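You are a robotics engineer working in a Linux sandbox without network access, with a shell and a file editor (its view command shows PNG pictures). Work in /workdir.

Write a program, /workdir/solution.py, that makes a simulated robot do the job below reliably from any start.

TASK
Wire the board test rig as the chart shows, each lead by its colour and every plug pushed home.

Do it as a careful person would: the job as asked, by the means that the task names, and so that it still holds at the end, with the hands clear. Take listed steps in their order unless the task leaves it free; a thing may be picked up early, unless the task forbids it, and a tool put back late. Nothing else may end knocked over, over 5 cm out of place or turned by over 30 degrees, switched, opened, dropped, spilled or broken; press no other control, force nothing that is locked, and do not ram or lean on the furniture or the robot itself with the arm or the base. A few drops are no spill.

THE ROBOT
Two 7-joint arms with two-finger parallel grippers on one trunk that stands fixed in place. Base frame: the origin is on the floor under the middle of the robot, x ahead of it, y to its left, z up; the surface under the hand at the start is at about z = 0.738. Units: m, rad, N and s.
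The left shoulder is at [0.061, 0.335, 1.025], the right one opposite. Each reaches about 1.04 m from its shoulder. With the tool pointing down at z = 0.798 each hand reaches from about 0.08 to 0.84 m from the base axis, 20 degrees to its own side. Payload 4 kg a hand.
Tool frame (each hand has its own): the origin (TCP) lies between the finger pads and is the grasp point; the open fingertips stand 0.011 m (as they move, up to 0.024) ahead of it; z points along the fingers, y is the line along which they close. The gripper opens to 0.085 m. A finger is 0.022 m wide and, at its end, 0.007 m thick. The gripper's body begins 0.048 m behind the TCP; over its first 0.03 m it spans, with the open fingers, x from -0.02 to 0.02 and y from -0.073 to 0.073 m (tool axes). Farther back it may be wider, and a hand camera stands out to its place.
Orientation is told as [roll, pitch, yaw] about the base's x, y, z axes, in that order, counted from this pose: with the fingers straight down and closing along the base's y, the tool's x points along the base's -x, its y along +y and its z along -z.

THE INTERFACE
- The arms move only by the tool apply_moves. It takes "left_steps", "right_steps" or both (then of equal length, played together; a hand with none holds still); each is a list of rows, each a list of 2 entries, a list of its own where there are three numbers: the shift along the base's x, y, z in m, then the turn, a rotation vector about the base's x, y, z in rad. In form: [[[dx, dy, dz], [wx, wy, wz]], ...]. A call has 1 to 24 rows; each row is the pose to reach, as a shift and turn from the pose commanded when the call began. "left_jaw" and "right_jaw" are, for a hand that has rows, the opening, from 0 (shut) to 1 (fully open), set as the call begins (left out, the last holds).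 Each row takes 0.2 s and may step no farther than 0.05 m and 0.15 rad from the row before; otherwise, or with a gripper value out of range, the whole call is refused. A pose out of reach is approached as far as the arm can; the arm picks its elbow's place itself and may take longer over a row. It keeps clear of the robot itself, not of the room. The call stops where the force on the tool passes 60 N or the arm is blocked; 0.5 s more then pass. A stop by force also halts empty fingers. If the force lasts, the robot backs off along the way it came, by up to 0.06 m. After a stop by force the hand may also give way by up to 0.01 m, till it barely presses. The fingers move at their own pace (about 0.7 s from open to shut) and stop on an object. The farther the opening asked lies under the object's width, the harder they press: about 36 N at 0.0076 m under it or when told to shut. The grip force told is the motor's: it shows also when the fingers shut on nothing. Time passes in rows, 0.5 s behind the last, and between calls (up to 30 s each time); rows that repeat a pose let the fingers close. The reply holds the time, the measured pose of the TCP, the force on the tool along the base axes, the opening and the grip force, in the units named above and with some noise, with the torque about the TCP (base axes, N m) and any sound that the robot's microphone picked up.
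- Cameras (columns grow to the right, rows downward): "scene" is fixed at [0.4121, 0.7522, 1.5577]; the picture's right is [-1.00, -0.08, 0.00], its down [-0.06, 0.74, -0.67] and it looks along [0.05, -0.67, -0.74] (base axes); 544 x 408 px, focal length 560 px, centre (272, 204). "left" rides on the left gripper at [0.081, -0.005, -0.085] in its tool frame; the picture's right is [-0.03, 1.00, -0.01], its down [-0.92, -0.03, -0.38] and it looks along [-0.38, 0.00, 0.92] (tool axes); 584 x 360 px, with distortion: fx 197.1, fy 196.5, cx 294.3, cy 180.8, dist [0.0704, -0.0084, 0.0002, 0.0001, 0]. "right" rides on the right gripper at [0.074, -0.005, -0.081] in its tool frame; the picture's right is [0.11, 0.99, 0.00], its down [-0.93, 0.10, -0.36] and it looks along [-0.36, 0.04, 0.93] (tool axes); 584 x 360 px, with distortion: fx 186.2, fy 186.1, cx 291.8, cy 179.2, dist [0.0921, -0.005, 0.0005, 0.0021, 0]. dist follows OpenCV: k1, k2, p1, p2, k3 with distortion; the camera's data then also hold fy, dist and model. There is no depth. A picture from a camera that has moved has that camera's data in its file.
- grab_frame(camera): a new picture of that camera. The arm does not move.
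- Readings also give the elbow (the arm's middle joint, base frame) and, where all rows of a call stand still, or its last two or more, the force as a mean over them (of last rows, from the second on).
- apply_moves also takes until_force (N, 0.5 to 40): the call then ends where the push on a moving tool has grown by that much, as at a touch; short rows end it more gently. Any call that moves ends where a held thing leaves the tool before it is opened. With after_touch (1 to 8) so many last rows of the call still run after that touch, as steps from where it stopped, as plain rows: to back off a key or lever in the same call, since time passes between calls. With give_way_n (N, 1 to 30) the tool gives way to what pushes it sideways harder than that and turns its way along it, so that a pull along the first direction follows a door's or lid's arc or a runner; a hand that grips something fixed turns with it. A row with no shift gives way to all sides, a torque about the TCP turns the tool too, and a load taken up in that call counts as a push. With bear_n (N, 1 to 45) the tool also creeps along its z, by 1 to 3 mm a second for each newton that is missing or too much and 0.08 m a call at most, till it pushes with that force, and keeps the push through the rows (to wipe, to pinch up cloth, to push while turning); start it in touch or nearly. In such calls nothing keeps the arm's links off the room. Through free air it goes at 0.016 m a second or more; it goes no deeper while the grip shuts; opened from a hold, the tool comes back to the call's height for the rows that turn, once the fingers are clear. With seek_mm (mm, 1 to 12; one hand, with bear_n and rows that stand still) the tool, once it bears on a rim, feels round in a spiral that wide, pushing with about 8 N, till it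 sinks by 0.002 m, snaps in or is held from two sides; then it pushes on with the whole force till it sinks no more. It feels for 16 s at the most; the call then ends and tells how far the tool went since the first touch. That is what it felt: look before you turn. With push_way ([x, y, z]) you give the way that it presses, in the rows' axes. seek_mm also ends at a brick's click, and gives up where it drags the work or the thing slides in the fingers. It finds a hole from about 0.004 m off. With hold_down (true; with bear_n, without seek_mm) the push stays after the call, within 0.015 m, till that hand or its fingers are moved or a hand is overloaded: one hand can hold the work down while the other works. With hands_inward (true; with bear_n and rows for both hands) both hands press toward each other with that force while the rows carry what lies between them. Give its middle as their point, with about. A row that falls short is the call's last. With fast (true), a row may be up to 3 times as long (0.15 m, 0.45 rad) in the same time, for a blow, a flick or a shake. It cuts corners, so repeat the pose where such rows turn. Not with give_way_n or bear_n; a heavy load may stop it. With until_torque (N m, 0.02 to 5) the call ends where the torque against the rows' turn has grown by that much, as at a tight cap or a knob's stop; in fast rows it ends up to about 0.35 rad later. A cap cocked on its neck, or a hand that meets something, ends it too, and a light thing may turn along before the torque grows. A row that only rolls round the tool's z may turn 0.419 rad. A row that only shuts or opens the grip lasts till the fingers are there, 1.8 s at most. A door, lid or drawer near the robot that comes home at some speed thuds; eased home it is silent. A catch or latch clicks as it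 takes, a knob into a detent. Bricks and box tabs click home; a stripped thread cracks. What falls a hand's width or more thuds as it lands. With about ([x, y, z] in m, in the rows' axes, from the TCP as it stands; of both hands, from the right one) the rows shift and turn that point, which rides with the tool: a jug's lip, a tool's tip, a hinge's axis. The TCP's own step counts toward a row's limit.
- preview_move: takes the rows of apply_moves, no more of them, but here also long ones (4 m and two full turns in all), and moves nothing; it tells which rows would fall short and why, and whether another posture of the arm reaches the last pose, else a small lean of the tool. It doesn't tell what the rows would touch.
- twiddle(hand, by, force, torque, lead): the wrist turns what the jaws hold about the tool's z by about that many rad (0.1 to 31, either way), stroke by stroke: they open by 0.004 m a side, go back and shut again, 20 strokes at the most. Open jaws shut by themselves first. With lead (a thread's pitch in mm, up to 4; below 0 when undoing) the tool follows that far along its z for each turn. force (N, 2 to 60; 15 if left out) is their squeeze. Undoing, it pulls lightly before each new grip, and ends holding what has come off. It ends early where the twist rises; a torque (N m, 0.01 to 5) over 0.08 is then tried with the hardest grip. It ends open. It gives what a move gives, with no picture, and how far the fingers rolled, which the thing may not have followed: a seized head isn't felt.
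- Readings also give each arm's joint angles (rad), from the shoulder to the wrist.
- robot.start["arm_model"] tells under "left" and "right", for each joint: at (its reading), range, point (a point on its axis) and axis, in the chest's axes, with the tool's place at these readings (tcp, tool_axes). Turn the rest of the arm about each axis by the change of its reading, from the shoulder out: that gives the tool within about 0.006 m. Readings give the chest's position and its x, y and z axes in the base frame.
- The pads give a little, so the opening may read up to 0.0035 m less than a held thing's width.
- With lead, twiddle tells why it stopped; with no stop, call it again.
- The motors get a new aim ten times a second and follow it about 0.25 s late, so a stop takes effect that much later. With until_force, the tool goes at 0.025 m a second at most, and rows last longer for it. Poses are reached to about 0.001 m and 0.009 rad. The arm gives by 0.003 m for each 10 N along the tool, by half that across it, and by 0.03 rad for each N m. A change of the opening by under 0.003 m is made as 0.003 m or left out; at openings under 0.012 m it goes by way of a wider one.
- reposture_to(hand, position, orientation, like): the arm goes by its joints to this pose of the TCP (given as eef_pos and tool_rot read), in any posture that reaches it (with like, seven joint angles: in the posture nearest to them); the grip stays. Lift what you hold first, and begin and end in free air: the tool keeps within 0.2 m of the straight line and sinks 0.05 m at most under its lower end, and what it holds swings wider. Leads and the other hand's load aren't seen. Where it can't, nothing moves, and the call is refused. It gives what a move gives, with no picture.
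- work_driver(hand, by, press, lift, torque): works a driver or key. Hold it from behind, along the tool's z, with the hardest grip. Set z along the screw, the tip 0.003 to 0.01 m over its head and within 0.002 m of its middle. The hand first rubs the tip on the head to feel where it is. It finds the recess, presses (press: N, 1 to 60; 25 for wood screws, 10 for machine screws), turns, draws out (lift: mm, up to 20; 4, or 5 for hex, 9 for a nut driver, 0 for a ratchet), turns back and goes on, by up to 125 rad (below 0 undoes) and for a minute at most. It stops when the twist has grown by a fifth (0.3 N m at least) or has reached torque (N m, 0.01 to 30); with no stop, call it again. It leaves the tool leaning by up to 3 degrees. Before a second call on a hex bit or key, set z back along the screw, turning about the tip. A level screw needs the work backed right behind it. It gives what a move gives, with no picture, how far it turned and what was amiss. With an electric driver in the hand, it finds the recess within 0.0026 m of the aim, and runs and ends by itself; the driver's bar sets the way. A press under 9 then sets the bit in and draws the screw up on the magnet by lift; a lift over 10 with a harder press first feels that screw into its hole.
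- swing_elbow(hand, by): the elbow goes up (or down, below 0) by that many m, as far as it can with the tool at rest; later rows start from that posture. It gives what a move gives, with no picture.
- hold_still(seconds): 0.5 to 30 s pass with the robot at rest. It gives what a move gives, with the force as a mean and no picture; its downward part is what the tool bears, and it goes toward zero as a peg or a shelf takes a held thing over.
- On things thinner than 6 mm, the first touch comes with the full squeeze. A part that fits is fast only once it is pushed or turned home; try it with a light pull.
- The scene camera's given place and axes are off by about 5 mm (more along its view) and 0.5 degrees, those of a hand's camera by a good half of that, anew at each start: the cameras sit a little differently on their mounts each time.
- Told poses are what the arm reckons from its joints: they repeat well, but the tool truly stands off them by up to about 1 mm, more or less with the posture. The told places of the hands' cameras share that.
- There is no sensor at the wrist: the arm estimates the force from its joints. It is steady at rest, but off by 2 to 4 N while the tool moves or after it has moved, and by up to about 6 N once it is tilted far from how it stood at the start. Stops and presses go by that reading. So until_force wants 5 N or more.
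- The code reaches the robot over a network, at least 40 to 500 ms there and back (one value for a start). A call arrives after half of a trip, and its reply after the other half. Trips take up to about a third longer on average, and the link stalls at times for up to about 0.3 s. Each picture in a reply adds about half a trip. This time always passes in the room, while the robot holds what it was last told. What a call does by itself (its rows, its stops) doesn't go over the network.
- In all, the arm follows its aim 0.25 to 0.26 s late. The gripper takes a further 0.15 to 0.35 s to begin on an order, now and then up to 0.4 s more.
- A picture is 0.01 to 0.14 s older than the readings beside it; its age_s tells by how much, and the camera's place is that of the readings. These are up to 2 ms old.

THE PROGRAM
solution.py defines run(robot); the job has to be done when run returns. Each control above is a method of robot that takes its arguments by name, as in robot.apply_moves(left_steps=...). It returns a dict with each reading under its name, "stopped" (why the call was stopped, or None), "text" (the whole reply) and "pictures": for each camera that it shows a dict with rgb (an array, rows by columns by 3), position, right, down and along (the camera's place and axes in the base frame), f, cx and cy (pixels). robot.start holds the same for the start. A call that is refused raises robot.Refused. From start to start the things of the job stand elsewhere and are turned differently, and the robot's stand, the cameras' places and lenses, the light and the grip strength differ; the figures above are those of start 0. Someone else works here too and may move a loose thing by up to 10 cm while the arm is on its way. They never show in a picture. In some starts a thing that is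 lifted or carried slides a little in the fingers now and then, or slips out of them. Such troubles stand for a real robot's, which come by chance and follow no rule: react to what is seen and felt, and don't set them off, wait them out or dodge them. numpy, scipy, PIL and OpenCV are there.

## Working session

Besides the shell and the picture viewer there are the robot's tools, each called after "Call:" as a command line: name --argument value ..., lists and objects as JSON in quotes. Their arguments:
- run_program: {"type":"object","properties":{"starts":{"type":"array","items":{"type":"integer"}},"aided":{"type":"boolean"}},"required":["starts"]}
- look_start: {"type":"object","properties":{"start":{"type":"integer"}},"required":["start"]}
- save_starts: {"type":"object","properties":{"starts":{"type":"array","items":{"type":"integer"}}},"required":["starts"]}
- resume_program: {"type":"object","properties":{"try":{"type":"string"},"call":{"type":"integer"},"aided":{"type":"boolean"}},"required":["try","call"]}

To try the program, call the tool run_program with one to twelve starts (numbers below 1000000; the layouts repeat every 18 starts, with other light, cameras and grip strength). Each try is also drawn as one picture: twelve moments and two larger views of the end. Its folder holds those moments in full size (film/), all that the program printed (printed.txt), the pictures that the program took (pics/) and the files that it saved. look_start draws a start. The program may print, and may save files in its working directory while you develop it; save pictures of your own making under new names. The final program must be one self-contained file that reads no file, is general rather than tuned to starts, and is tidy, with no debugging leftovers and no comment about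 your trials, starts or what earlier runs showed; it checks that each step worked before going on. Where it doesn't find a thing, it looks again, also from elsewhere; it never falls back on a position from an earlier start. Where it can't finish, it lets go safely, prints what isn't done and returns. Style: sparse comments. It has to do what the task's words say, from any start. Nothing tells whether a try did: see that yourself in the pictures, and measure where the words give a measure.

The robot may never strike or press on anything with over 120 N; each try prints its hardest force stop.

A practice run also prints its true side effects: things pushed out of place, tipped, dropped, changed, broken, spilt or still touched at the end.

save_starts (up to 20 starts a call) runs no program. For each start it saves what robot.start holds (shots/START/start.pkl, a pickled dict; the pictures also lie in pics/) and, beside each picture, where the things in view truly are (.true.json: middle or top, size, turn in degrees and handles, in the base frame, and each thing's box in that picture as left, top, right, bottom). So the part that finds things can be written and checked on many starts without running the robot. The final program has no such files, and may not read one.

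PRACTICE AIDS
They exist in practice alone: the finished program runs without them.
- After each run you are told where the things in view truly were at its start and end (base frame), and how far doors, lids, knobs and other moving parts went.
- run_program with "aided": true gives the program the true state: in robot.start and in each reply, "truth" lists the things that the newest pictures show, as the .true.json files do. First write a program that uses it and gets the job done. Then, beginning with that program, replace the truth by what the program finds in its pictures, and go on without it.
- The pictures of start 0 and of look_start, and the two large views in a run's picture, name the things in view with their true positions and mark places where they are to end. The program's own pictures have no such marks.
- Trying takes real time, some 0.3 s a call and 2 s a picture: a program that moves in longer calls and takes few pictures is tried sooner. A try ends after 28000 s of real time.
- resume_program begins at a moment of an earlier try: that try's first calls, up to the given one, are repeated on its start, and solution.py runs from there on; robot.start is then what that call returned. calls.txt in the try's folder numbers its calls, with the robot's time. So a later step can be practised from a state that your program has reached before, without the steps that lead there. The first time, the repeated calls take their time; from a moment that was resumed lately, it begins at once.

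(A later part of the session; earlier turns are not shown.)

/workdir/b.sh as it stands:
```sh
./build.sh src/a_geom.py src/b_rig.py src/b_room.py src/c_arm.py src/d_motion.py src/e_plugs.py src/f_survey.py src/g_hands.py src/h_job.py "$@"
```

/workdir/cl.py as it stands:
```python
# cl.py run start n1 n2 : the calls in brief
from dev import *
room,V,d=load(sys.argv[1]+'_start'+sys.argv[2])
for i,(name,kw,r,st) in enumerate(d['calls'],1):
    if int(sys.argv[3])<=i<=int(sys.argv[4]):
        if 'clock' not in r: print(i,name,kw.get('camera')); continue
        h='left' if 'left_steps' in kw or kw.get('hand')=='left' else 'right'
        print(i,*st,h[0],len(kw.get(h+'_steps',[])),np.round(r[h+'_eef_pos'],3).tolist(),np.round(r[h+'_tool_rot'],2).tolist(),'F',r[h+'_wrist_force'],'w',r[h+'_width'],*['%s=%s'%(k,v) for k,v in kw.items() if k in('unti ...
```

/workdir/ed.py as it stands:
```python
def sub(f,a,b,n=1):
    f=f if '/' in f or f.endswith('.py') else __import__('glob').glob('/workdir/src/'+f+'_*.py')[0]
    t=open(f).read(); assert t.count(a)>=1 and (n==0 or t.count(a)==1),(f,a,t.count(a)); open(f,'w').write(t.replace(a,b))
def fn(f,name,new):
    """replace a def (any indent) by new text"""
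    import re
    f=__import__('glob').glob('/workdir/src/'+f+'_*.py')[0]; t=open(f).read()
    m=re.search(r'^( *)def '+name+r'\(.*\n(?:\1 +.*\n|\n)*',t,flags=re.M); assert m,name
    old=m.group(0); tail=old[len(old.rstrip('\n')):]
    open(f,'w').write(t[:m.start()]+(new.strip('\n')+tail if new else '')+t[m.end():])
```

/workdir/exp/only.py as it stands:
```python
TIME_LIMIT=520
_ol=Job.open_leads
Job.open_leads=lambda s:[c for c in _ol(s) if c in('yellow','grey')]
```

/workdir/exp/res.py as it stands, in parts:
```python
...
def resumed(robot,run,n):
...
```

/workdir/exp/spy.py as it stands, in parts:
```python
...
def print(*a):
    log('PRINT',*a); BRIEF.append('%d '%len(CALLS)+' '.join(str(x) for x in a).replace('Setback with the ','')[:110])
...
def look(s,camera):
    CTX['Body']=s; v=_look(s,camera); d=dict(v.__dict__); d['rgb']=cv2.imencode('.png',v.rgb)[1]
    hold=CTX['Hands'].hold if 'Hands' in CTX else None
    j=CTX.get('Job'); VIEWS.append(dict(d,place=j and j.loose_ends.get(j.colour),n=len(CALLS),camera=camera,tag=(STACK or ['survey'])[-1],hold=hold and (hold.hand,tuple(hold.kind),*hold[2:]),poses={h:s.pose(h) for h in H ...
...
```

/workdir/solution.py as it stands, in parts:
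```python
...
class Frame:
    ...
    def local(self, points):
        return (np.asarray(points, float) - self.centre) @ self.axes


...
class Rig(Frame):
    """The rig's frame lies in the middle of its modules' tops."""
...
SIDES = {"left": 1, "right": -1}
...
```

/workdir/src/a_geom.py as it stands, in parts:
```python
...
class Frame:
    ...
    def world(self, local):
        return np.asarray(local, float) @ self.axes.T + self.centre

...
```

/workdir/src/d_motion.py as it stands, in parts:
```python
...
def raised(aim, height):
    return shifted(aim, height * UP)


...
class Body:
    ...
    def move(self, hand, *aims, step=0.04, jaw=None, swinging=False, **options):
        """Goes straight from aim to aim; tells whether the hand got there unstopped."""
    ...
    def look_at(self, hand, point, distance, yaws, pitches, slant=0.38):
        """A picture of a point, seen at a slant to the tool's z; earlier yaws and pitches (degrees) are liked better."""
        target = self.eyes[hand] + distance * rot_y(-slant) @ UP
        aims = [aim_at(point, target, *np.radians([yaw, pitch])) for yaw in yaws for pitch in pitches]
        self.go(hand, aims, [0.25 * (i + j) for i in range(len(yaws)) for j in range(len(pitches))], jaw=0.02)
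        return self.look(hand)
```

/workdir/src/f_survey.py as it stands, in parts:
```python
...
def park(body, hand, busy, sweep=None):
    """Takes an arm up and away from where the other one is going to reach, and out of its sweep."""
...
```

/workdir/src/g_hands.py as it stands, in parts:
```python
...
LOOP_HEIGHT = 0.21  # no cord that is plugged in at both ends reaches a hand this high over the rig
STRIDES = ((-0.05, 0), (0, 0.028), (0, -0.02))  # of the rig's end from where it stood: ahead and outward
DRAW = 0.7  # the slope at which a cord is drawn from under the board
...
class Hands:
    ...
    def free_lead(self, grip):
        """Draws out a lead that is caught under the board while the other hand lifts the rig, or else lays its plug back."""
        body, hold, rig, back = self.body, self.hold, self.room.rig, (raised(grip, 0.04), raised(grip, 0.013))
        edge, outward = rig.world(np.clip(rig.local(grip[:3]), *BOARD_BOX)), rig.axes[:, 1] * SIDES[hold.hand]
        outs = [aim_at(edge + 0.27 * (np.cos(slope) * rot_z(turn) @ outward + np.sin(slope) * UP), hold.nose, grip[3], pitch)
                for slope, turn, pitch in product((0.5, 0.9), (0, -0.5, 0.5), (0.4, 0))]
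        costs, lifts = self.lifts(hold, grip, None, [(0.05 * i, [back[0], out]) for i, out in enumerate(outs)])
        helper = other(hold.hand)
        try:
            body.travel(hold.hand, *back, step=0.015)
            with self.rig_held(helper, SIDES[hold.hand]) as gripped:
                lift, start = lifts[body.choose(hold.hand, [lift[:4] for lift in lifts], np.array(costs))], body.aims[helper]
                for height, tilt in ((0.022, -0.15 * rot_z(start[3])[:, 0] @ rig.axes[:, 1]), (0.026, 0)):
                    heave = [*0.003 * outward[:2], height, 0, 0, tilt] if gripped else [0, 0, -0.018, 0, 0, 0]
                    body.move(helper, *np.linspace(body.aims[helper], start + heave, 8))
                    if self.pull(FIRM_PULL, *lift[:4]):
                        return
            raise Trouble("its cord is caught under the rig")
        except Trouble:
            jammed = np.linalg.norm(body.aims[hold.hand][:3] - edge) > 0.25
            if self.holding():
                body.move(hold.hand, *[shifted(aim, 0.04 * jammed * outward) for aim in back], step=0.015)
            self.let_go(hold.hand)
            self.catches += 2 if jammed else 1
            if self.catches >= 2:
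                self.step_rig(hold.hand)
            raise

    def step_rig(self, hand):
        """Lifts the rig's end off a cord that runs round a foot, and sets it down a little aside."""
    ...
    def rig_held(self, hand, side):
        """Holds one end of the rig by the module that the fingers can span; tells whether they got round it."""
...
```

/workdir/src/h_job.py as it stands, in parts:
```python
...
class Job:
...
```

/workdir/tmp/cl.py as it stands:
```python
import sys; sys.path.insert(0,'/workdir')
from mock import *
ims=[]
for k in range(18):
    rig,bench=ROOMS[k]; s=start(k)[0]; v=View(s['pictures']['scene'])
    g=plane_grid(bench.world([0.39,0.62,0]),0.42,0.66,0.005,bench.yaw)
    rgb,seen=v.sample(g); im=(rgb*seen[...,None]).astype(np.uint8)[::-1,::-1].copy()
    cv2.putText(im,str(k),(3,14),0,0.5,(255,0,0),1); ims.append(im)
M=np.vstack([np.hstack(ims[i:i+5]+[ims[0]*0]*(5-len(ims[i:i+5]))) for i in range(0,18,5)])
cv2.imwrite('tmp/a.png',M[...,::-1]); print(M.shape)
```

View /workdir/tmp/a.png

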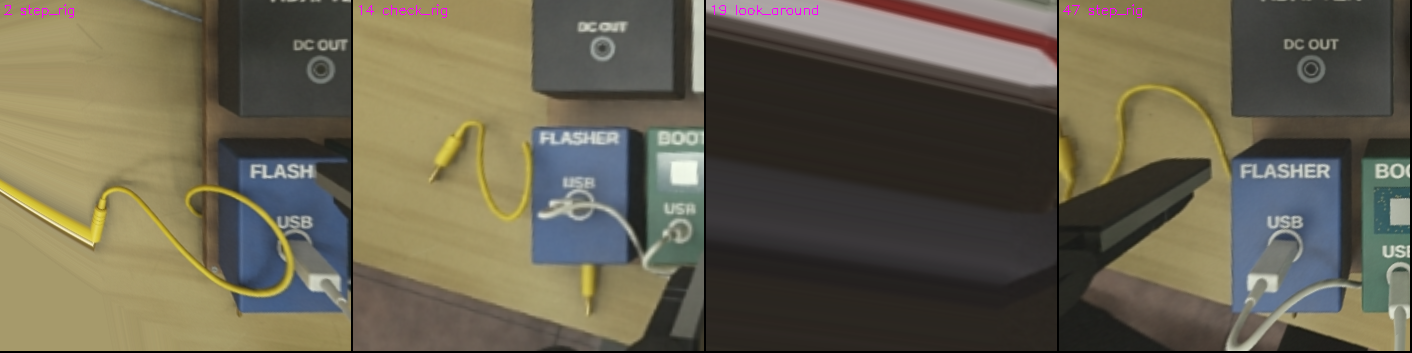

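```bash
cd /workdir && sed -n 1,383p src/d_motion.py | grep -v '^\s*$' | sed -n 1,345p; cat exp/res.py
```

```text
from c_arm import *
FULL_OPENING = 0.085
FINGER_END, FINGER_HALF, OPEN_TIPS = 0.0237, 0.011, 0.012 * UP
STORED = (0.53, 0.98, 0.45)  # from where on, and how high, instruments fill the bench's far left corner
HEADROOM = (0.48, 0.72)  # from this depth on, the space over the bench is free only up to this height
SWING_ROWS = 6  # a hanging lead stays calm if the hand takes one full swing to start and to stop
GIVE = np.array([0.0002, 0.0002, 0.00055])  # m per N
# Spheres (x, y, z, radius) that cover the hand behind its fingertips, in the tool's axes.
HAND_SPHERES = np.array([
    [0, 0.018, -0.012, 0.012], [0, -0.018, -0.012, 0.012], [0, 0.035, -0.045, 0.02], [0, -0.035, -0.045, 0.02],
    [0, 0.05, -0.075, 0.022], [0, -0.05, -0.075, 0.022], [0, 0, -0.05, 0.02], [0, 0, -0.095, 0.04],
    [0, 0, -0.135, 0.045], [0, 0, -0.185, 0.047], [0, 0, -0.245, 0.05], [0, 0, -0.31, 0.06],
    [0.084, 0, -0.097, 0.024], [0.055, 0.025, -0.16, 0.028], [0.055, -0.025, -0.16, 0.028], [-0.05, 0, -0.1, 0.022]])
ARM_RADII = np.concatenate([HAND_SPHERES[:, 3], [0.05, 0.05, 0.055, 0.075, 0.07, 0.065, 0.065, 0.07]])
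Plan = namedtuple("Plan", "cost hand index path posture way")
def other(hand):
    return HANDS[1 - HANDS.index(hand)]
def aim_axes(aim):
    """Tool axes of aims given as (x, y, z, yaw, pitch, roll); with pitch over 0 the camera is uppermost."""
    aim = np.asarray(aim)
    turn = Rotation.from_euler("ZXY", aim.reshape(-1, 6)[:, [3, 5, 4]])
    return turn.as_matrix().reshape(aim.shape[:-1] + (3, 3)) @ DOWN
def angles_of(axes, near_yaw):
    yaw, roll, pitch = Rotation.from_matrix(axes @ DOWN).as_euler("ZXY")
    return near_yaw + wrap(yaw - near_yaw), pitch, roll
def aim_at(point, held, yaw, pitch=0.0, roll=0.0):
    """The aim that brings a point given in the tool's axes to a point in the room."""
    aim = np.array([*point, yaw, pitch, roll])
    return shifted(aim, -aim_axes(aim) @ held)
def shifted(aim, by):
    return np.asarray(aim) + [*by, 0, 0, 0]
def raised(aim, height):
    return shifted(aim, height * UP)
def box_distance(points, half):
    d = np.abs(points) - half
    return np.linalg.norm(np.maximum(d, 0), axis=-1) + np.minimum(d.max(-1), 0)
def spheres(points, tool):
    hand = points[:, 7, None] + HAND_SPHERES[:, :3] @ tool.transpose(0, 2, 1)
    share = np.array([0.25, 0.5, 0.75, 1])[:, None]
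    links = [points[:, a, None] + (points[:, b] - points[:, a])[:, None] * share for a, b in ((5, 3), (3, 1))]
    return np.concatenate([hand] + links, 1)
class Room:
    """What the arms keep clear of. The bench's frame lies at its near right corner, the chart's at its foot."""
    def __init__(self, rig, bench, chart):
        self.rig, self.bench, self.chart = rig, bench, chart
        self.filled, self.pale, self.rig_top = {}, None, None
    def follow_rig(self, view, least_score=0.68):
        """Takes the rig's pose from a picture if it has been moved; tells the pose that the picture shows, if any."""
        score, seen = self.rig_top.locate(view, self.rig)
        if score < least_score:
            return None
        if np.linalg.norm(seen.world(MODULE_BOX) - self.rig.world(MODULE_BOX), axis=1).max() > 0.005:
            self.rig = seen
        return seen
    def on_bench(self, points):
        """How far points are inside the edges of the bench's top."""
        local = self.bench.local(points)[..., :2]
        return np.minimum(local, [BENCH_DEPTH, BENCH_WIDTH] - local).min(-1)
    def from_board(self, points):
        return box_distance(self.rig.local(points)[..., :2], BOARD_BOX[1, :2])
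    def from_plugs(self, points):
        """How far points are from the plugs that stand in the rig."""
        gaps = [box_distance(points - self.rig.socket(name), [0, 0, 0.035]) - 0.007 for name in self.filled]
        return np.minimum.reduce([np.ones(points.shape[:-1]), *gaps])
    def distance(self, points):
        rig = self.rig
        gaps = [points[..., 2] - rig.table, box_distance(rig.local(points) + [0, 0, 0.05], [0.103, 0.173, 0.05]), self.from_plugs(points)]
        x, y, z = np.moveaxis(self.chart.local(points), -1, 0)
        face = z * np.sin(CHART_LEAN) - x * np.cos(CHART_LEAN)
        gaps.append(np.maximum.reduce([face, np.abs(y) - CHART_WIDTH / 2, z - CHART_TOP]) - 0.012)
        x, y, z = np.moveaxis(self.bench.local(points), -1, 0)
        gaps.append(y - np.interp(z, [0.3, 0.5], [0.008, 0.03]))
        gaps.append(np.maximum.reduce([STORED[0] - x, STORED[1] - y, z - STORED[2]]))
        gaps.append(np.maximum(HEADROOM[0] - x, HEADROOM[1] - z))
        gaps.append(np.hypot(points[..., 0] + 0.03, points[..., 1]) - 0.06)
        return np.minimum.reduce(gaps)
class Body:
    """The robot's two arms: where they are aimed, and how they get elsewhere."""
    def __init__(self, robot, start):
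        self.robot, self.state, self.room, self.heard = robot, start, None, ""
        self.arms = {h: Arm(start["arm_model"][h], start["chest position"]) for h in HANDS}
        self.mounts = {h: np.zeros(6) for h in HANDS}
        self.told, self.aims, self.eyes = {}, {h: np.zeros(6) for h in HANDS}, {}
        for hand in HANDS:
            self.resync(hand)
            pos, axes = self.pose(hand)
            self.eyes[hand] = (start["pictures"][hand]["position"] - pos) @ axes
    def call(self, control, **arguments):
        try:
            self.state = getattr(self.robot, control)(**arguments)
        except self.robot.Refused as refusal:
            raise Trouble("a move was refused: %s" % refusal)
        self.heard += str(self.state.get("heard") or "")
    def pose(self, hand):
        turn = Rotation.from_euler("xyz", self.state[hand + "_tool_rot"]).as_matrix()
        return np.array(self.state[hand + "_eef_pos"]), turn @ DOWN
    def joints(self, hand):
        return np.array(self.state[hand + "_joint angles"])
    def width(self, hand):
        return self.state[hand + "_width"]
    def force(self, hand):
        return np.array(self.state[hand + "_wrist_force"])
    def span(self, hand, points):
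        """How far out from this hand's shoulder points lie."""
        return np.linalg.norm((points - self.arms[hand].shoulder)[..., :2], axis=-1)
    def spare_reach(self, hand, aims):
        """How much farther out the wrist could go than it is at these aims."""
        arm = self.arms[hand]
        return arm.upper + arm.fore - np.linalg.norm(aims[..., :3] - arm.hand * aim_axes(aims)[..., 2] - arm.shoulder, axis=-1)
    def nearest(self, point):
        return min(HANDS, key=lambda hand: self.span(hand, point))
    def resync(self, hand):
        pos, axes = self.told[hand] = self.pose(hand)
        self.aims[hand] = np.array([*pos, *angles_of(axes, self.aims[hand][3])])
    def look(self, camera):
        view = View(self.robot.grab_frame(camera=camera)["pictures"][camera])
        if camera in HANDS:
            view = corrected(view, self.mounts[camera])
            view.tool, view.width = self.pose(camera), self.width(camera)
        return view
    def move(self, hand, *aims, step=0.04, jaw=None, swinging=False, **options):
        """Goes straight from aim to aim; tells whether the hand got there unstopped."""
        rows, last = [], self.aims[hand]
        for aim in aims:
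            d = np.asarray(aim) - last
            count = int(max(np.linalg.norm(d[:3]) / step, np.hypot(abs(d[3]) + abs(d[4]), d[5]) / 0.145)) + 1
            rows += [last + d * (i + 1) / count for i in range(count)]
            last = rows[-1]
        if swinging:
            rows = [self.aims[hand]] * (SWING_ROWS - 1) + rows + [last] * (SWING_ROWS - 1)
            rows = [np.mean(rows[i:i + SWING_ROWS], 0) for i in range(len(rows) - SWING_ROWS + 1)]
        if jaw is not None:
            options[hand + "_jaw"] = min(jaw / FULL_OPENING, 1.0)
        for chunk in np.array_split(rows, -(-len(rows) // 24)):
            pos, axes = self.told[hand]
            steps = [[(row[:3] - pos).tolist(), rotvec(aim_axes(row) @ axes.T).tolist()] for row in chunk]
            self.call("apply_moves", **{hand + "_steps": steps}, **options)
            self.aims[hand], self.told[hand] = chunk[-1], (chunk[-1][:3], aim_axes(chunk[-1]))
            if self.state["stopped"] or "out of reach" in self.state["text"]:
                for halted in HANDS if self.state["stopped"] else [hand]:
                    self.resync(halted)
                return False
        if len(rows) > 3 and np.linalg.norm(self.force(hand)) < 6:
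            # In free air the hand comes to rest where the robot really aims it.
            aim = self.aims[hand] = shifted(last, 0.4 * (self.pose(hand)[0] - last[:3]))
            self.told[hand] = aim[:3], aim_axes(aim)
        return True
    def travel(self, hand, *aims, **options):
        if not self.move(hand, *aims, **options):
            raise Trouble("the %s hand didn't get there: %s" % (hand, self.state["stopped"] or "out of reach"))
    def feel(self, hand, force, *aims):
        """Moves slowly; tells whether nothing held the hand back with this force."""
        return self.move(hand, *aims, step=0.045, until_force=force) or not self.state["stopped"]
    def shift(self, hand, by, **options):
        return self.move(hand, shifted(self.aims[hand], by), **options)
    def relax(self, hand):
        """Aims the hand where it is."""
        self.shift(hand, self.pose(hand)[0] - self.aims[hand][:3], step=0.005)
    def unload(self, hand):
        """Takes back what the arm has given under a push."""
        self.resync(hand)
        if np.linalg.norm(self.force(hand)) > 6:
            self.shift(hand, self.force(hand) * GIVE)
            self.resync(hand)
    def grip(self, hand, opening):
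        self.shift(hand, [0, 0, 0], jaw=opening)
    def risk(self, hand, q, rival=None):
        """A cost for each posture: small in the open, infinite where it would touch or pass a joint's end."""
        arm = self.arms[hand]
        points, hinges, tool = arm.forward(q)
        centres = spheres(points, tool)
        gaps = self.room.distance(centres) - ARM_RADII
        near_hand, near_room = gaps[:, :16].min(1), gaps[:, 16:].min(1)
        near_arm = (box_distance(centres[:, :16] - arm.shoulder, [0, 0, 0.15]) - ARM_RADII[:16]).min(1) - 0.09
        if rival is not False:
            rival = self.joints(other(hand)) if rival is None else rival
            others = spheres(*self.arms[other(hand)].forward(rival[None])[::2])[0]
            squares = (centres ** 2).sum(-1)[..., None] + (others ** 2).sum(-1) - 2 * centres @ others.T
            apart = np.sqrt(np.abs(squares)) - ARM_RADII - ARM_RADII[:, None]
            near_arm = np.minimum(near_arm, apart.min((1, 2)) - 0.015)
        # With the upper arm upright, the elbow may swing to any side.
        margins = np.array([near_hand / 0.015, near_room / 0.06, near_arm / 0.04, arm.slack(q) / 0.2, q[:, 3] / 0.6, np.abs(q[:, 1]) / 0.25])
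        cost = [1, 1.5, 1, 1, 1, 3 if hand == "right" else 0.5] @ np.maximum(1 - margins, 0)
        return np.where(margins.min(0) < 0, np.inf, cost + 0.5 * hinges[:, 3, 2] ** 4 + 0.04 * q[:, 0] ** 2)
    def simulate_leg(self, hand, q, begin, end, grace, rival):
        """As simulate, for one straight move; its first steps of grace may be risky."""
        arm, d, worst, travel = self.arms[hand], end - begin, np.zeros(len(q)), np.zeros(len(q))
        counts = np.ceil(np.maximum(np.linalg.norm(d[:, :3], axis=1) / 0.04, np.linalg.norm(d[:, 3:], axis=1) / 0.2))
        for i in range(1, int(counts.max(initial=0)) + 1):
            live = np.flatnonzero(np.isfinite(worst) & (counts >= i))
            if not len(live):
                break
            aims = begin[live] + d[live] * (i / counts[live, None])
            new, reached = arm.settle(q[live], aims[:, :3], aim_axes(aims))
            jump = np.abs(new - q[live]).max(1)
            cost = np.where(reached & (jump < 0.7), self.risk(hand, new, rival) + 4 * np.maximum(jump - 0.35, 0), np.inf)
            worst[live] = np.maximum(worst[live], np.where(grace[live] >= i, np.minimum(cost, 3), cost))
            travel[live] += jump
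            q[live] = new
        return q, worst, travel
    def simulate(self, hand, q, paths, rival=None):
        """Where the arm's joints end up along each path of aims, the worst risk on it, and their travel."""
        q, worst, travel = q.copy(), np.where(self.spare_reach(hand, paths).min(1) > -0.005, 0, np.inf), np.zeros(len(q))
        grace = 2 * (np.isinf(self.risk(hand, q, rival)) | (q[:, 3] < 0.25))
        for begin, end in zip(paths.swapaxes(0, 1), paths.swapaxes(0, 1)[1:]):
            live = np.flatnonzero(np.isfinite(worst))
            _, firsts, same = np.unique(np.hstack([q, end])[live], axis=0, return_index=True, return_inverse=True)
            some = live[firsts]
            ends, risks, travels = self.simulate_leg(hand, q[some], begin[some], end[some], (grace * (travel == 0))[some], rival)
            q[live], worst[live], travel[live] = ends[same], np.maximum(worst[live], risks[same]), travel[live] + travels[same]
        return q, worst, travel
    def sweep(self, hand, aims):
        """The places that the arm is going to pass along these aims."""
        arm, postures = self.arms[hand], [self.joints(hand)[None]]
        for aim in np.linspace([self.aims[hand], *aims[:-1]], aims, 14, axis=1).reshape(-1, 1, 6):
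            postures.append(arm.settle(postures[-1], aim[:, :3], aim_axes(aim))[0])
        return cKDTree(spheres(*arm.forward(np.concatenate(postures))[::2]).reshape(-1, 3))
    def approaches(self, hand, aim):
        """Ways from the present aim to another: straight or over the top, turning either way round."""
        now, ways = self.aims[hand], []
        turn = wrap(aim[3] - now[3])
        for yaw in (now[3] + turn, now[3] + turn - np.copysign(2 * np.pi, turn)):
            end = np.array([*aim[:3], yaw, *aim[4:]])
            far = np.linalg.norm(end[:2] - now[:2]) > 0.06 or abs(yaw - now[3]) > 0.6
            height = self.room.rig.top + 0.13 if far else 0
            ways.append([now] + [raised(a, max(height - a[2], 0)) for a in (now, end)] + [end])
        return np.array(ways)
    def ease(self, hand, aim):
        """The least risk of any posture at this aim, the other arm left aside."""
        return self.risk(hand, self.arms[hand].inverse(aim[:3], aim_axes(aim)), False).min(initial=np.inf)
    def plan(self, hand, paths, costs, rival=None):
        """Ranks the ways to take up and follow one of the paths, if need be in another posture."""
        arm, now = self.arms[hand], self.joints(hand)
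        paths = np.array(paths, float)
        firsts, which = np.unique(paths[:, 0], axis=0, return_inverse=True)
        def ranked(starts):
            options = [(i, *start) for k, *start in starts if np.isfinite(start[2]) for i in np.flatnonzero(which == k)]
            if not options:
                return []
            index, postures, ways, efforts = zip(*options)
            _, risks, travels = self.simulate(hand, np.array(postures), paths[list(index)], rival)
            totals = np.take(costs, index) + efforts + risks + 0.05 * travels
            return [Plan(totals[i], hand, index[i], paths[index[i]], postures[i], ways[i])
                    for i in np.argsort(totals) if np.isfinite(totals[i])]
        ways = np.concatenate([self.approaches(hand, aim) for aim in firsts])
        ends, risks, travels = self.simulate(hand, np.tile(now, (len(ways), 1)), ways)
        plans = ranked([(i // 2, ends[i], ways[i], 0.5 * risks[i] + 0.08 * travels[i]) for i in range(len(ways))])
        if not (plans and plans[0].cost < min(costs) + 1.4):
            postures = [arm.inverse(aim[:3], aim_axes(aim)) for aim in firsts]
            plans += ranked([(k, q, None, 0.9 + 0.5 * risk + 0.2 * np.abs(q - now).max())
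                             for k, some in enumerate(postures) for q, risk in zip(some, self.risk(hand, some))])
        return plans
    def joint_route(self, hand, goal):
        """Postures to pass on the way to another, such that the hand stays high and clear."""
        arm, now = self.arms[hand], self.joints(hand)
        ends = arm.forward(np.array([now, goal]))[0][:, 7]
        rng = np.random.default_rng(0)
        vias = (now + goal) / 2 + rng.normal(size=(150, 7)) * np.linspace(0, 1, 150)[:, None] * [1, 0.6, 1, 0.6, 1, 1, 0.5]
        share = np.linspace(0, 1, 13)[1:, None, None]
        q = np.concatenate([now + (vias - now) * share, vias + (goal - vias) * share])
        flat = q.reshape(-1, 7)
        points = arm.forward(flat)[0]
        from_ends = np.linalg.norm(points[:, 7, None] - ends, axis=-1)
        floor = np.minimum((ends[:, 2] - 0.012 + 0.5 * from_ends).min(1), self.room.rig.top + 0.12)
        wide = (points[:, 7, 2] < floor) | (points[:, 7, 0] < 0.2) | (np.abs(points[:, 5:, 1]).max(1) > 0.65)
        risks = np.where(wide, np.inf, self.risk(hand, flat)).reshape(q.shape[:2]).max(0)
        totals = risks + 0.3 * (np.abs(vias - now).max(1) + np.abs(goal - vias).max(1)) + np.linspace(0, 0.3, 150)
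        best = totals.argmin()
        if not np.isfinite(totals[best]):
            return None
        track = np.concatenate([ends[:1], points[:, 7].reshape(len(q), -1, 3)[:, best]])
        stops = [0]
        while stops[-1] < len(q):
            a = stops[-1]
            b = len(q) if best == 0 or a >= len(share) else len(share)
            while b > a + 1 and (np.linalg.norm(track[a:b + 1] - np.linspace(track[a], track[b], b + 1 - a), axis=1).max() > 0.12
                                 or track[a:b + 1, 2].min() < min(track[a, 2], track[b, 2]) - 0.03):
                b -= 1
            stops.append(b)
        return q[np.array(stops[1:]) - 1, best]
    def take_up(self, plan, jaw):
        """Brings the arm to a plan's first aim in the plan's posture."""
        hand, aim = plan.hand, plan.path[0]
        if plan.way is not None:
            self.travel(hand, *plan.way[1:], jaw=jaw)
        else:
            route = self.joint_route(hand, plan.posture)
            if route is None:
                return False
            self.grip(hand, jaw)
            points, _, tools = self.arms[hand].forward(route)
            points[-1, 7], tools[-1] = aim[:3], aim_axes(aim)
            for q, pos, axes in zip(route, points[:, 7], tools):
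                self.call("reposture_to", hand=hand, position=pos.tolist(), like=q.tolist(),
                          orientation=Rotation.from_matrix(axes @ DOWN).as_euler("xyz").tolist())
                self.resync(hand)
                if self.state["stopped"]:
                    raise Trouble("the %s arm was stopped on its way" % hand)
        self.aims[hand], self.told[hand] = aim.copy(), (aim[:3], aim_axes(aim))
        return True
    def start_best(self, plans, jaw=None):
        for plan in sorted(plans, key=lambda plan: plan.cost)[:60]:
            if self.take_up(plan, jaw):
                return plan
        raise Trouble("no arm can get there")
    def go(self, hand, aims, costs, jaw=None):
        """Goes to the best of several aims."""
        return self.start_best(self.plan(hand, np.array(aims)[:, None], costs), jaw)
    def choose(self, hand, paths, costs, rival=None):
        """The index of the best path that goes on from the present aim and posture."""
        paths = np.array([[self.aims[hand], *path] for path in paths])
        _, risks, travels = self.simulate(hand, np.tile(self.joints(hand), (len(paths), 1)), paths, rival)
        totals = costs + risks + 0.05 * travels
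        if not np.isfinite(totals.min()):
            raise Trouble("the %s arm finds no clear way on" % hand)
        return totals.argmin()
    def look_at(self, hand, point, distance, yaws, pitches, slant=0.38):
        """A picture of a point, seen at a slant to the tool's z; earlier yaws and pitches (degrees) are liked better."""
        target = self.eyes[hand] + distance * rot_y(-slant) @ UP
        aims = [aim_at(point, target, *np.radians([yaw, pitch])) for yaw in yaws for pitch in pitches]
        self.go(hand, aims, [0.25 * (i + j) for i in range(len(yaws)) for j in range(len(pitches))], jaw=0.02)
        return self.look(hand)
# resume harness: rebuilds Body/Room from a spy.pkl
import pickle
def resumed(robot,run,n):
    d=pickle.load(open(f'/workdir/runs/{run}/spy.pkl','rb')); k=int(run.split('start')[1])
    st=pickle.load(open(f'/workdir/shots/{k%18}/start.pkl','rb')); b=Body(robot,st); b.state=robot.start; b.mounts=d['mounts']; V=[]
    for x in d['views']:
        v=object.__new__(View); v.__dict__.update(x); v.rgb=cv2.imdecode(x['rgb'],1); V.append(v)
    for h in HANDS:
        b.aims[h][3]=GIVING_YAW[h]; b.resync(h); v=[v for v in V if v.camera==h][-1]; b.eyes[h]=(v.pos-v.tool[0])@v.tool[1]
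    rig=Rig(*[v for v in V if v.tag!='survey' and v.rig][0].rig)
    cl=[corrected(v,d['mounts'][v.camera]) for v in V if v.tag=='survey' and v.camera!='scene'][:-1]
    cl=[v for v in cl if len(find_rings(v,rig,0.004))>=4 and v.width<0.03]
    last=[v for v in V if v.n>=n][0]
    room=b.room=Room(Rig(*last.rig),Frame(*d['room'][1]),Frame(*d['room'][2])); room.filled=dict(last.filled); b.heard='snap'*len(room.filled)
    room.pale,room.rig_top=pale_tint(cl,rig),RigTop(cl,rig)
    return b
```

```bash
cd /workdir && cat > exp/e12.py <<'EOF'
WIRING={'grey':['DC OUT','DC IN'],'red':['REGULATOR +','AMMETER IN'],'black':['REGULATOR -','BAT -'],'yellow':['AMMETER OUT','BAT +'],'green':['TEST -','VOLTMETER -'],'blue':['TEST +','VOLTMETER +'],'white':['FLASHER USB','JIG USB']}
TIME_LIMIT=1250
def _run(robot):
    b=resumed(robot,'047_start124',307); j=Job(b,WIRING); j.colour='yellow'; CTX['Body']=b
    r=b.room.rig; park(b,'right',r.world([0,0.2,0]))
    with j.hands.rig_held('left',1) as g:
        print('gripped',g)
        b.look_at('right',r.world([-0.11,0.15,-0.045]),0.2,[-120,-135,-105,-90,-150,180],[45,35,25,10],0.38)
        s=b.aims['left']
        for h in (0.026,0.042):
            b.move('left',*[raised(s,h)]*10,step=0.003); b.look('right')
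        o=raised(s,0.042)+[0.03,0,0,-0.093,0,0]
        b.move('left',o,step=0.003); b.look('right'); b.look('scene')
        b.move('left',raised(o,-0.044),step=0.003); b.look('right')
EOF
bash b.sh exp/spy.py exp/res.py exp/e12.py
```

```text
(no output)
```

Call:
resume_program --try "047_start124" --call 306

```text
start 124: the program ran to its end; ended at 872 s after 2 calls; force stops 0; side effects: none; picture: runs/052_start124/film.png
truly, at the start (base frame, m): grey test lead middle [0.62, 0.265, 0.749]; grey barrel plug middle [0.596, 0.37, 0.751], turned 5.0 degrees; grey barrel plug middle [0.635, 0.37, 0.751], turned -178.0 degrees; red test lead middle [0.374, 0.283, 0.749]; red banana plug middle [0.337, 0.386, 0.751], turned 11.0 degrees; red banana plug middle [0.377, 0.394, 0.751], turned -169.0 degrees; yellow test lead middle [0.461, 0.17, 0.748]; yellow banana plug middle [0.393, 0.257, 0.751], turned 25.0 degrees; yellow banana plug middle [0.429, 0.276, 0.751], turned -147.0 degrees; black test lead middle [0.548, -0.229, 0.749]; black banana plug middle [0.645, -0.177, 0.751], turned -76.0 degrees; black banana plug middle [0.654, -0.216, 0.751], turned 105.0 degrees; blue test lead middle [0.673, -0.344, 0.75]; blue banana plug middle [0.77, -0.285, 0.751], turned 140.0 degrees; blue banana plug middle [0.74, -0.281, 0.751], turned 133.0 degrees; green test lead middle [0.495, -0.375, 0.749]
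truly, at the end (base frame, m): grey test lead middle [0.618, 0.265, 0.749]; grey barrel plug middle [0.594, 0.37, 0.751], turned -1.0 degrees; grey barrel plug middle [0.636, 0.37, 0.751], turned -177.0 degrees; red test lead middle [0.624, 0.025, 0.83]; red banana plug middle [0.661, -0.013, 0.801], turned -37.0 degrees; red banana plug middle [0.624, 0.08, 0.801], turned -6.0 degrees; yellow test lead middle [0.457, 0.222, 0.778]; yellow banana plug middle [0.405, 0.162, 0.751], turned 112.0 degrees; yellow banana plug middle [0.404, 0.286, 0.751], turned 99.0 degrees; black test lead middle [0.547, -0.227, 0.749]; black banana plug middle [0.645, -0.177, 0.751], turned -76.0 degrees; black banana plug middle [0.654, -0.216, 0.751], turned 107.0 degrees; blue test lead middle [0.529, -0.065, 0.82]; blue banana plug middle [0.563, -0.097, 0.801], turned 123.0 degrees; blue banana plug middle [0.527, -0.005, 0.801], turned -56.0 degrees; green test lead middle [0.547, -0.015, 0.813]
IndexError: list index out of range 
1 setbacks, 872 s sim, 8 s real
```

```bash
cd /workdir && ls runs/052_start124; cat runs/052_start124/printed.txt; tail -25 runs/052_start124/log.txt | cut -c1-200; cat exp/spy.py; cat b.sh
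```

```text
calls.txt
film
film.png
log.txt
pics
printed.txt
solution.py
spy.pkl
IndexError: list index out of range 
1 setbacks, 872 s sim, 8 s real
2 872s Traceback (most recent call last):
  File "solution.py", line 2148, in run
    try: _run(Spy(robot))
         ~~~~^^^^^^^^^^^^
  File "solution.py", line 2179, in _run
    with j.hands.rig_held('left',1) as g:
         ~~~~~~~~~~~~~~~~^^^^^^^^^^
    return next(self.gen)
  File "solution.py", line 1508, in rig_held
    seen = self.room.follow_rig(body.look(hand)) or rig
           ~~~~~~~~~~~~~~~~~~~~^^^^^^^^^^^^^^^^^
  File "solution.py", line 2142, in fr
    log('  rig',r and ((r.centre-old.centre)[:2]*1000).round(1),r and round(np.degrees(r.yaw-old.yaw),1),'MOVED'*(s.rig is not old),{n:round(float(s.rig_top.bareness(view,r or old,n)),2) for n in SOCK
                                                                                                                                                                                                        
IndexError: list index out of range

import pickle,time,traceback,sys
np.set_printoptions(precision=4,suppress=True,linewidth=200)
LOG=[]; VIEWS=[]; CALLS=[]; STACK=[]; CTX={}; BRIEF=[]
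_print=print
def log(*a): LOG.append('%d %.0fs '%(len(CALLS),CTX.get('clock',0))+' '.join(str(x) for x in a))
def print(*a):
    log('PRINT',*a); BRIEF.append('%d '%len(CALLS)+' '.join(str(x) for x in a).replace('Setback with the ','')[:110])
class Spy:
    def __init__(s,robot): s.r=robot; s.Refused=robot.Refused; s.start=robot.start
    def __getattr__(s,name):
        def f(**kw):
            if CTX.get('clock',0)>TIME_LIMIT: raise SystemError('time')
            r=getattr(s.r,name)(**kw); CALLS.append((name,kw,{k:v for k,v in r.items() if k not in('pictures','text')},STACK[-1:]))
            if 'clock' in r:
                CTX['clock']=r['clock']; h='left' if 'left_steps' in kw or kw.get('hand')=='left' else 'right'
                F=np.array(r[h+'_wrist_force'])
                extra=[l[:150] for l in r['text'].split('\n') if not l.startswith(('left_','right_','left joints','right joints','chest','clock','hardest','stops so'))]
                if extra or np.linalg.norm(F)>7 or kw.get(h+'_jaw')==0 or 'bear_n' in kw: log(' ',STACK[-1:],h,np.array(r[h+'_eef_pos']),'F',F,'w',r[h+'_width'],{k:v for k,v in kw.items() if k in('seek_mm','bear_n')} or '',*extra)
            elif 'heard' in r['text']: log('  frame:',r['text'])
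            return r
        return f
def brief(a):
    if isinstance(a,Plug): return '%s/%s%.0f %s hd%.0f s%.2f'%(a.colour,a.kind.name,a.kind.width*1000,a.centre.round(4),np.degrees(heading(a.axis)),a.score)
    if isinstance(a,np.ndarray) and a.size<7: return a.round(4)
    if isinstance(a,float): return round(a,4)
    return a if isinstance(a,(str,bool)) else ''
def traced(owner,name):
    f=getattr(owner,name)
    def g(s,*a,**k):
        log(' '*len(STACK)+name,*map(brief,a)); STACK.append(name); CTX[owner.__name__]=s
        try: return f(s,*a,**k)
        finally:
            if name in SNAP: STACK.append('after_'+name); CTX['Body'].look('scene'); STACK.pop()
            STACK.pop()
    setattr(owner,name,g)
SNAP=('finish_lead','begin_lead','lay_aside','free_lead'); TIME_LIMIT=2800
for o,names in ((Job,'begin_lead finish_lead take_plug fetch_near move_aside lay_aside clear_hands clear_rig check_rig look_around'),(Hands,'pick drag lift_off close_view lay_out hand_over insert push_home put_down unplug regrip step_rig free_lead pull leave_plug')):
    for n in names.split():
        if hasattr(o,n): traced(o,n)
_look=Body.look
def look(s,camera):
    CTX['Body']=s; v=_look(s,camera); d=dict(v.__dict__); d['rgb']=cv2.imencode('.png',v.rgb)[1]
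    hold=CTX['Hands'].hold if 'Hands' in CTX else None
    j=CTX.get('Job'); VIEWS.append(dict(d,place=j and j.loose_ends.get(j.colour),n=len(CALLS),camera=camera,tag=(STACK or ['survey'])[-1],hold=hold and (hold.hand,tuple(hold.kind),*hold[2:]),poses={h:s.pose(h) for h in HANDS},colour=getattr(CTX.get('Job'),'colour',None),filled=dict(s.room.filled) if s.room else {},rig=s.room and (*s.room.rig.centre,s.room.rig.yaw))); return v
Body.look=look
_grip=Body.grip
def grip(s,hand,opening):
    if STACK[-1:]==['hand_over'] and opening==0: STACK.append('hov_at'); s.look(hand); STACK.pop()
    _grip(s,hand,opening)
Body.grip=grip
_fr=Room.follow_rig
def fr(s,view,*a):
    old=s.rig; r=_fr(s,view,*a)
    log('  rig',r and ((r.centre-old.centre)[:2]*1000).round(1),r and round(np.degrees(r.yaw-old.yaw),1),'MOVED'*(s.rig is not old),{n:round(float(s.rig_top.bareness(view,r or old,n)),2) for n in SOCKETS} if STACK[-1]=='check_rig' else '')
    return r
Room.follow_rig=fr
_run=run
def run(robot):
    t=time.time()
    try: _run(Spy(robot))
    except Exception: log(traceback.format_exc()); BRIEF.append(traceback.format_exc().strip().split("\n")[-1])
    room=CTX['Body'].room
    pickle.dump(dict(views=VIEWS,calls=CALLS,mounts=CTX['Body'].mounts,pale=room.pale,room=[(*f.centre,f.yaw) for f in (room.rig,room.bench,room.chart)]),open('spy.pkl','wb'))
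    open('log.txt','w').write('\n'.join(LOG)+'\n')
    _print('\n'.join(BRIEF[-1:]),'\n%d setbacks, %.0f s sim, %.0f s real'%(len(BRIEF),CTX['clock'],time.time()-t))
./build.sh src/a_geom.py src/b_rig.py src/b_room.py src/c_arm.py src/d_motion.py src/e_plugs.py src/f_survey.py src/g_hands.py src/h_job.py "$@"
```

```bash
cd /workdir && sed -i "s/CTX\['Body'\]=b$/CTX['Body']=b; STACK.append('exp')/" exp/e12.py && bash b.sh exp/spy.py exp/res.py exp/e12.py; grep -c "STACK.append('exp')" solution.py
```

```text
1
```

Call:
resume_program --try "047_start124" --call 306

```text
start 124: the program ran to its end; ended at 916 s after 21 calls; force stops 0; side effects: none; picture: runs/053_start124/film.png
truly, at the start (base frame, m): grey test lead middle [0.62, 0.265, 0.749]; grey barrel plug middle [0.596, 0.37, 0.751], turned 5.0 degrees; grey barrel plug middle [0.635, 0.37, 0.751], turned -178.0 degrees; red test lead middle [0.374, 0.283, 0.749]; red banana plug middle [0.337, 0.386, 0.751], turned 11.0 degrees; red banana plug middle [0.377, 0.394, 0.751], turned -169.0 degrees; yellow test lead middle [0.461, 0.17, 0.748]; yellow banana plug middle [0.393, 0.257, 0.751], turned 25.0 degrees; yellow banana plug middle [0.429, 0.276, 0.751], turned -147.0 degrees; black test lead middle [0.548, -0.229, 0.749]; black banana plug middle [0.645, -0.177, 0.751], turned -76.0 degrees; black banana plug middle [0.654, -0.216, 0.751], turned 105.0 degrees; blue test lead middle [0.673, -0.344, 0.75]; blue banana plug middle [0.77, -0.285, 0.751], turned 140.0 degrees; blue banana plug middle [0.74, -0.281, 0.751], turned 133.0 degrees; green test lead middle [0.495, -0.375, 0.749]
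truly, at the end (base frame, m): grey test lead middle [0.618, 0.265, 0.749]; grey barrel plug middle [0.595, 0.37, 0.751], turned -1.0 degrees; grey barrel plug middle [0.636, 0.37, 0.751], turned -177.0 degrees; red test lead middle [0.635, 0.024, 0.831]; red banana plug middle [0.668, -0.017, 0.801], turned -42.0 degrees; red banana plug middle [0.639, 0.079, 0.802], turned -10.0 degrees; yellow test lead middle [0.474, 0.231, 0.776]; yellow banana plug middle [0.406, 0.167, 0.751], turned 93.0 degrees; yellow banana plug middle [0.404, 0.285, 0.751], turned 106.0 degrees; black test lead middle [0.547, -0.227, 0.749]; black banana plug middle [0.654, -0.216, 0.751], turned 107.0 degrees; blue test lead middle [0.532, -0.058, 0.82]; blue banana plug middle [0.535, 0.002, 0.802], turned -60.0 degrees; green test lead middle [0.554, -0.01, 0.814]; green banana plug middle [0.522, 0.044, 0.802], turned -73.0 degrees; green banana plug middle [0.552, -0.053, 0.801], turned 129.0 degrees
5 gripped True 
1 setbacks, 916 s sim, 140 s real
```

```bash
cd /workdir && python3 cl.py 053 124 0 22 | cut -c1-150; cat mv.py; ls runs/053_start124/pics
```

```text
1 exp l 17 [0.579, 0.239, 0.861] [0.0, -0.0, -1.19] F [0.8, 1.0, 0.4] w 0.0851  
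2 grab_frame left
3 exp l 3 [0.581, 0.237, 0.821] [0.0, -0.0, -1.19] F [0.0, 0.1, 0.2] w 0.0851  
4 exp l 1 [0.58, 0.237, 0.792] [0.0, -0.0, -1.19] F [-0.1, 1.8, 1.7] w 0.0851 until_force=12  
5 exp l 1 [0.58, 0.238, 0.792] [0.0, -0.0, -1.19] F [1.9, 2.6, 1.9] w 0.084  
6 exp r 19 [0.381, 0.104, 0.82] [-0.0, 0.78, -2.1] F [-1.2, -0.9, -0.7] w 0.0201  
7 grab_frame right
8 exp l 18 [0.578, 0.235, 0.814] [-0.01, 0.0, -1.18] F [0.1, -2.4, -22.7] w 0.084  
9 grab_frame right
10 exp l 15 [0.578, 0.234, 0.829] [-0.01, -0.0, -1.18] F [0.4, -3.4, -23.3] w 0.084  
11 grab_frame right
12 exp l 11 [0.607, 0.235, 0.828] [-0.01, -0.0, -1.27] F [-1.4, -2.0, -21.7] w 0.084  
13 grab_frame right
14 grab_frame scene
15 exp l 15 [0.609, 0.24, 0.798] [0.0, 0.0, -1.28] F [-5.2, 6.7, 2.1] w 0.084  
16 grab_frame right
17 exp l 1 [0.609, 0.24, 0.798] [0.0, 0.0, -1.28] F [-3.2, 3.9, -1.7] w 0.084  
18 exp l 1 [0.609, 0.24, 0.8] [-0.0, 0.0, -1.28] F [0.8, 1.6, 0.8] w 0.0851  
19 exp l 1 [0.61, 0.239, 0.827] [-0.0, 0.0, -1.28] F [-0.2, 1.3, -1.1] w 0.0851 until_force=10  
20 exp l 5 [0.609, 0.24, 1.007] [-0.0, 0.0, -1.28] F [-0.8, 1.1, 0.3] w 0.0851 until_force=7  
21 exp l 9 [0.62, 0.48, 1.017] [0.0, 0.0, -1.28] F [-0.6, -0.1, 1.5] w 0.0851  
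# mv.py run cols scale start:n[,n..] ... : pictures taken at or just before call n
from dev import *
ims=[]
for a in sys.argv[4:]:
    s,ns=a.split(':'); room,V,d=load(sys.argv[1]+'_start'+s)
    for n in ns.split(','):
        if n[0]=='s': v=min([v for v in V if v.camera=='scene'],key=lambda v:abs(v.n-int(n[1:])))
        else: v=[v for v in V if v.n<=int(n) and v.camera!='scene'][-1]
        im=pic(v,float(sys.argv[3])); cv2.putText(im,s,(3,28),0,0.5,(0,255,255)); ims.append(im)
grid(ims,int(sys.argv[2]))
352_left.json
352_left.png
354_left.json
354_left.png
359_right.json
359_right.png
361_right.json
361_right.png
363_right.json
363_right.png
365_right.json
365_right.png
366_scene.json
366_scene.png
368_right.json
368_right.png
```

```bash
cd /workdir && python3 - <<'EOF'
import cv2,numpy as np
ims=[cv2.resize(cv2.imread(f'runs/053_start124/pics/{n}_right.png')[::-1,::-1][90:270,190:400],None,fx=2,fy=2,interpolation=cv2.INTER_CUBIC)[::-1,::-1] for n in (359,361,363,365,368)]
ims.append(np.zeros_like(ims[0]))
cv2.imwrite('tmp/a.png',np.vstack([np.hstack(ims[:3]),np.hstack(ims[3:])]))
EOF
```

```text
(no output)
```

View /workdir/tmp/a.png

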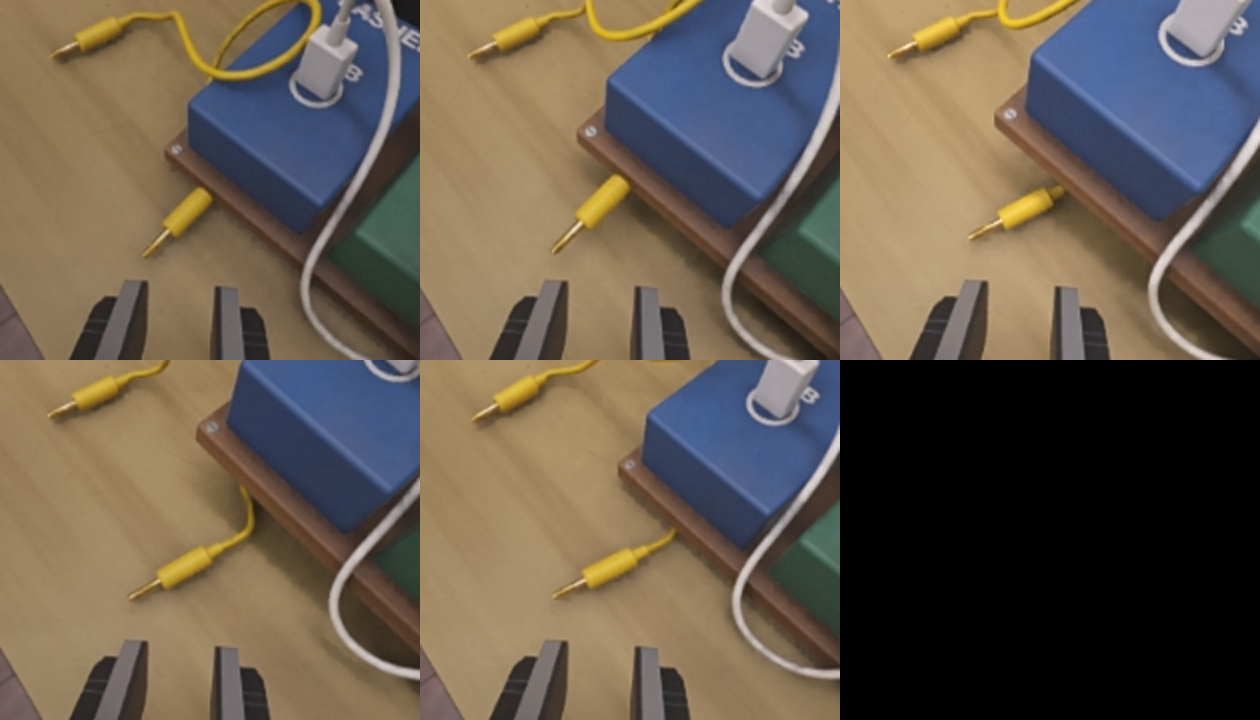

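```bash
cd /workdir
cat > tmp/e.py <<'EOF'
from ed import *
sub('g','STRIDES = ((-0.05, 0), (0, 0.028), (0, -0.02))  # of the rig\'s end from where it stood: ahead and outward',
 'STRIDES = ((0.055, 0.01), (0.01, 0.03), (-0.055, 0.01))  # of the rig\'s end from where it stood: away from a catch, and inward')
sub('g','self.step_rig(hold.hand)','self.step_rig(hold.hand, edge)')
fn('g','step_rig','''    def step_rig(self, hand, catch):
        """Lifts the rig's end so high that a cord falls off its foot, and sets it down a little aside."""
        body, side, (away, inward), self.catches = self.body, SIDES[hand], next(self.strides), 0
        with self.rig_held(hand, side) as gripped:
            rig, up = self.room.rig, raised(body.aims[hand], 0.048)
            if np.linalg.norm(rig.centre - self.rig_stood.centre) > 0.05:
                self.rig_stood = rig
            ahead = -away * np.sign(rig.local(catch)[0])
            goal = Rig(*self.rig_stood.world([ahead / 2, -side * inward, 0]), self.rig_stood.yaw - side * ahead / 0.32)
            over = [*goal.world(rig.local(up[:3])), up[3] + goal.yaw - rig.yaw, *up[4:]]
            if gripped:
                body.move(hand, *[up] * 8, over, raised(over, -0.05), step=0.003)
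''')
EOF
PYTHONPATH=$PYTHONPATH:.:src python3 tmp/e.py && grep -n -A16 'def step_rig' src/g_hands.py | tail -8 && sed -i 's/TIME_LIMIT=520/TIME_LIMIT=900/' exp/only.py && bash b.sh exp/spy.py exp/only.py && python3 -c "import ast;ast.parse(open('solution.py').read())"
```

```text
223-            over = [*goal.world(rig.local(up[:3])), up[3] + goal.yaw - rig.yaw, *up[4:]]
224-            if gripped:
225-                body.move(hand, *[up] * 8, over, raised(over, -0.05), step=0.003)
226-
227-    @contextmanager
228-    def rig_held(self, hand, side):
229-        """Holds one end of the rig by the module that the fingers can span; tells whether they got round it."""
230-        body, rig = self.body, self.room.rig
```

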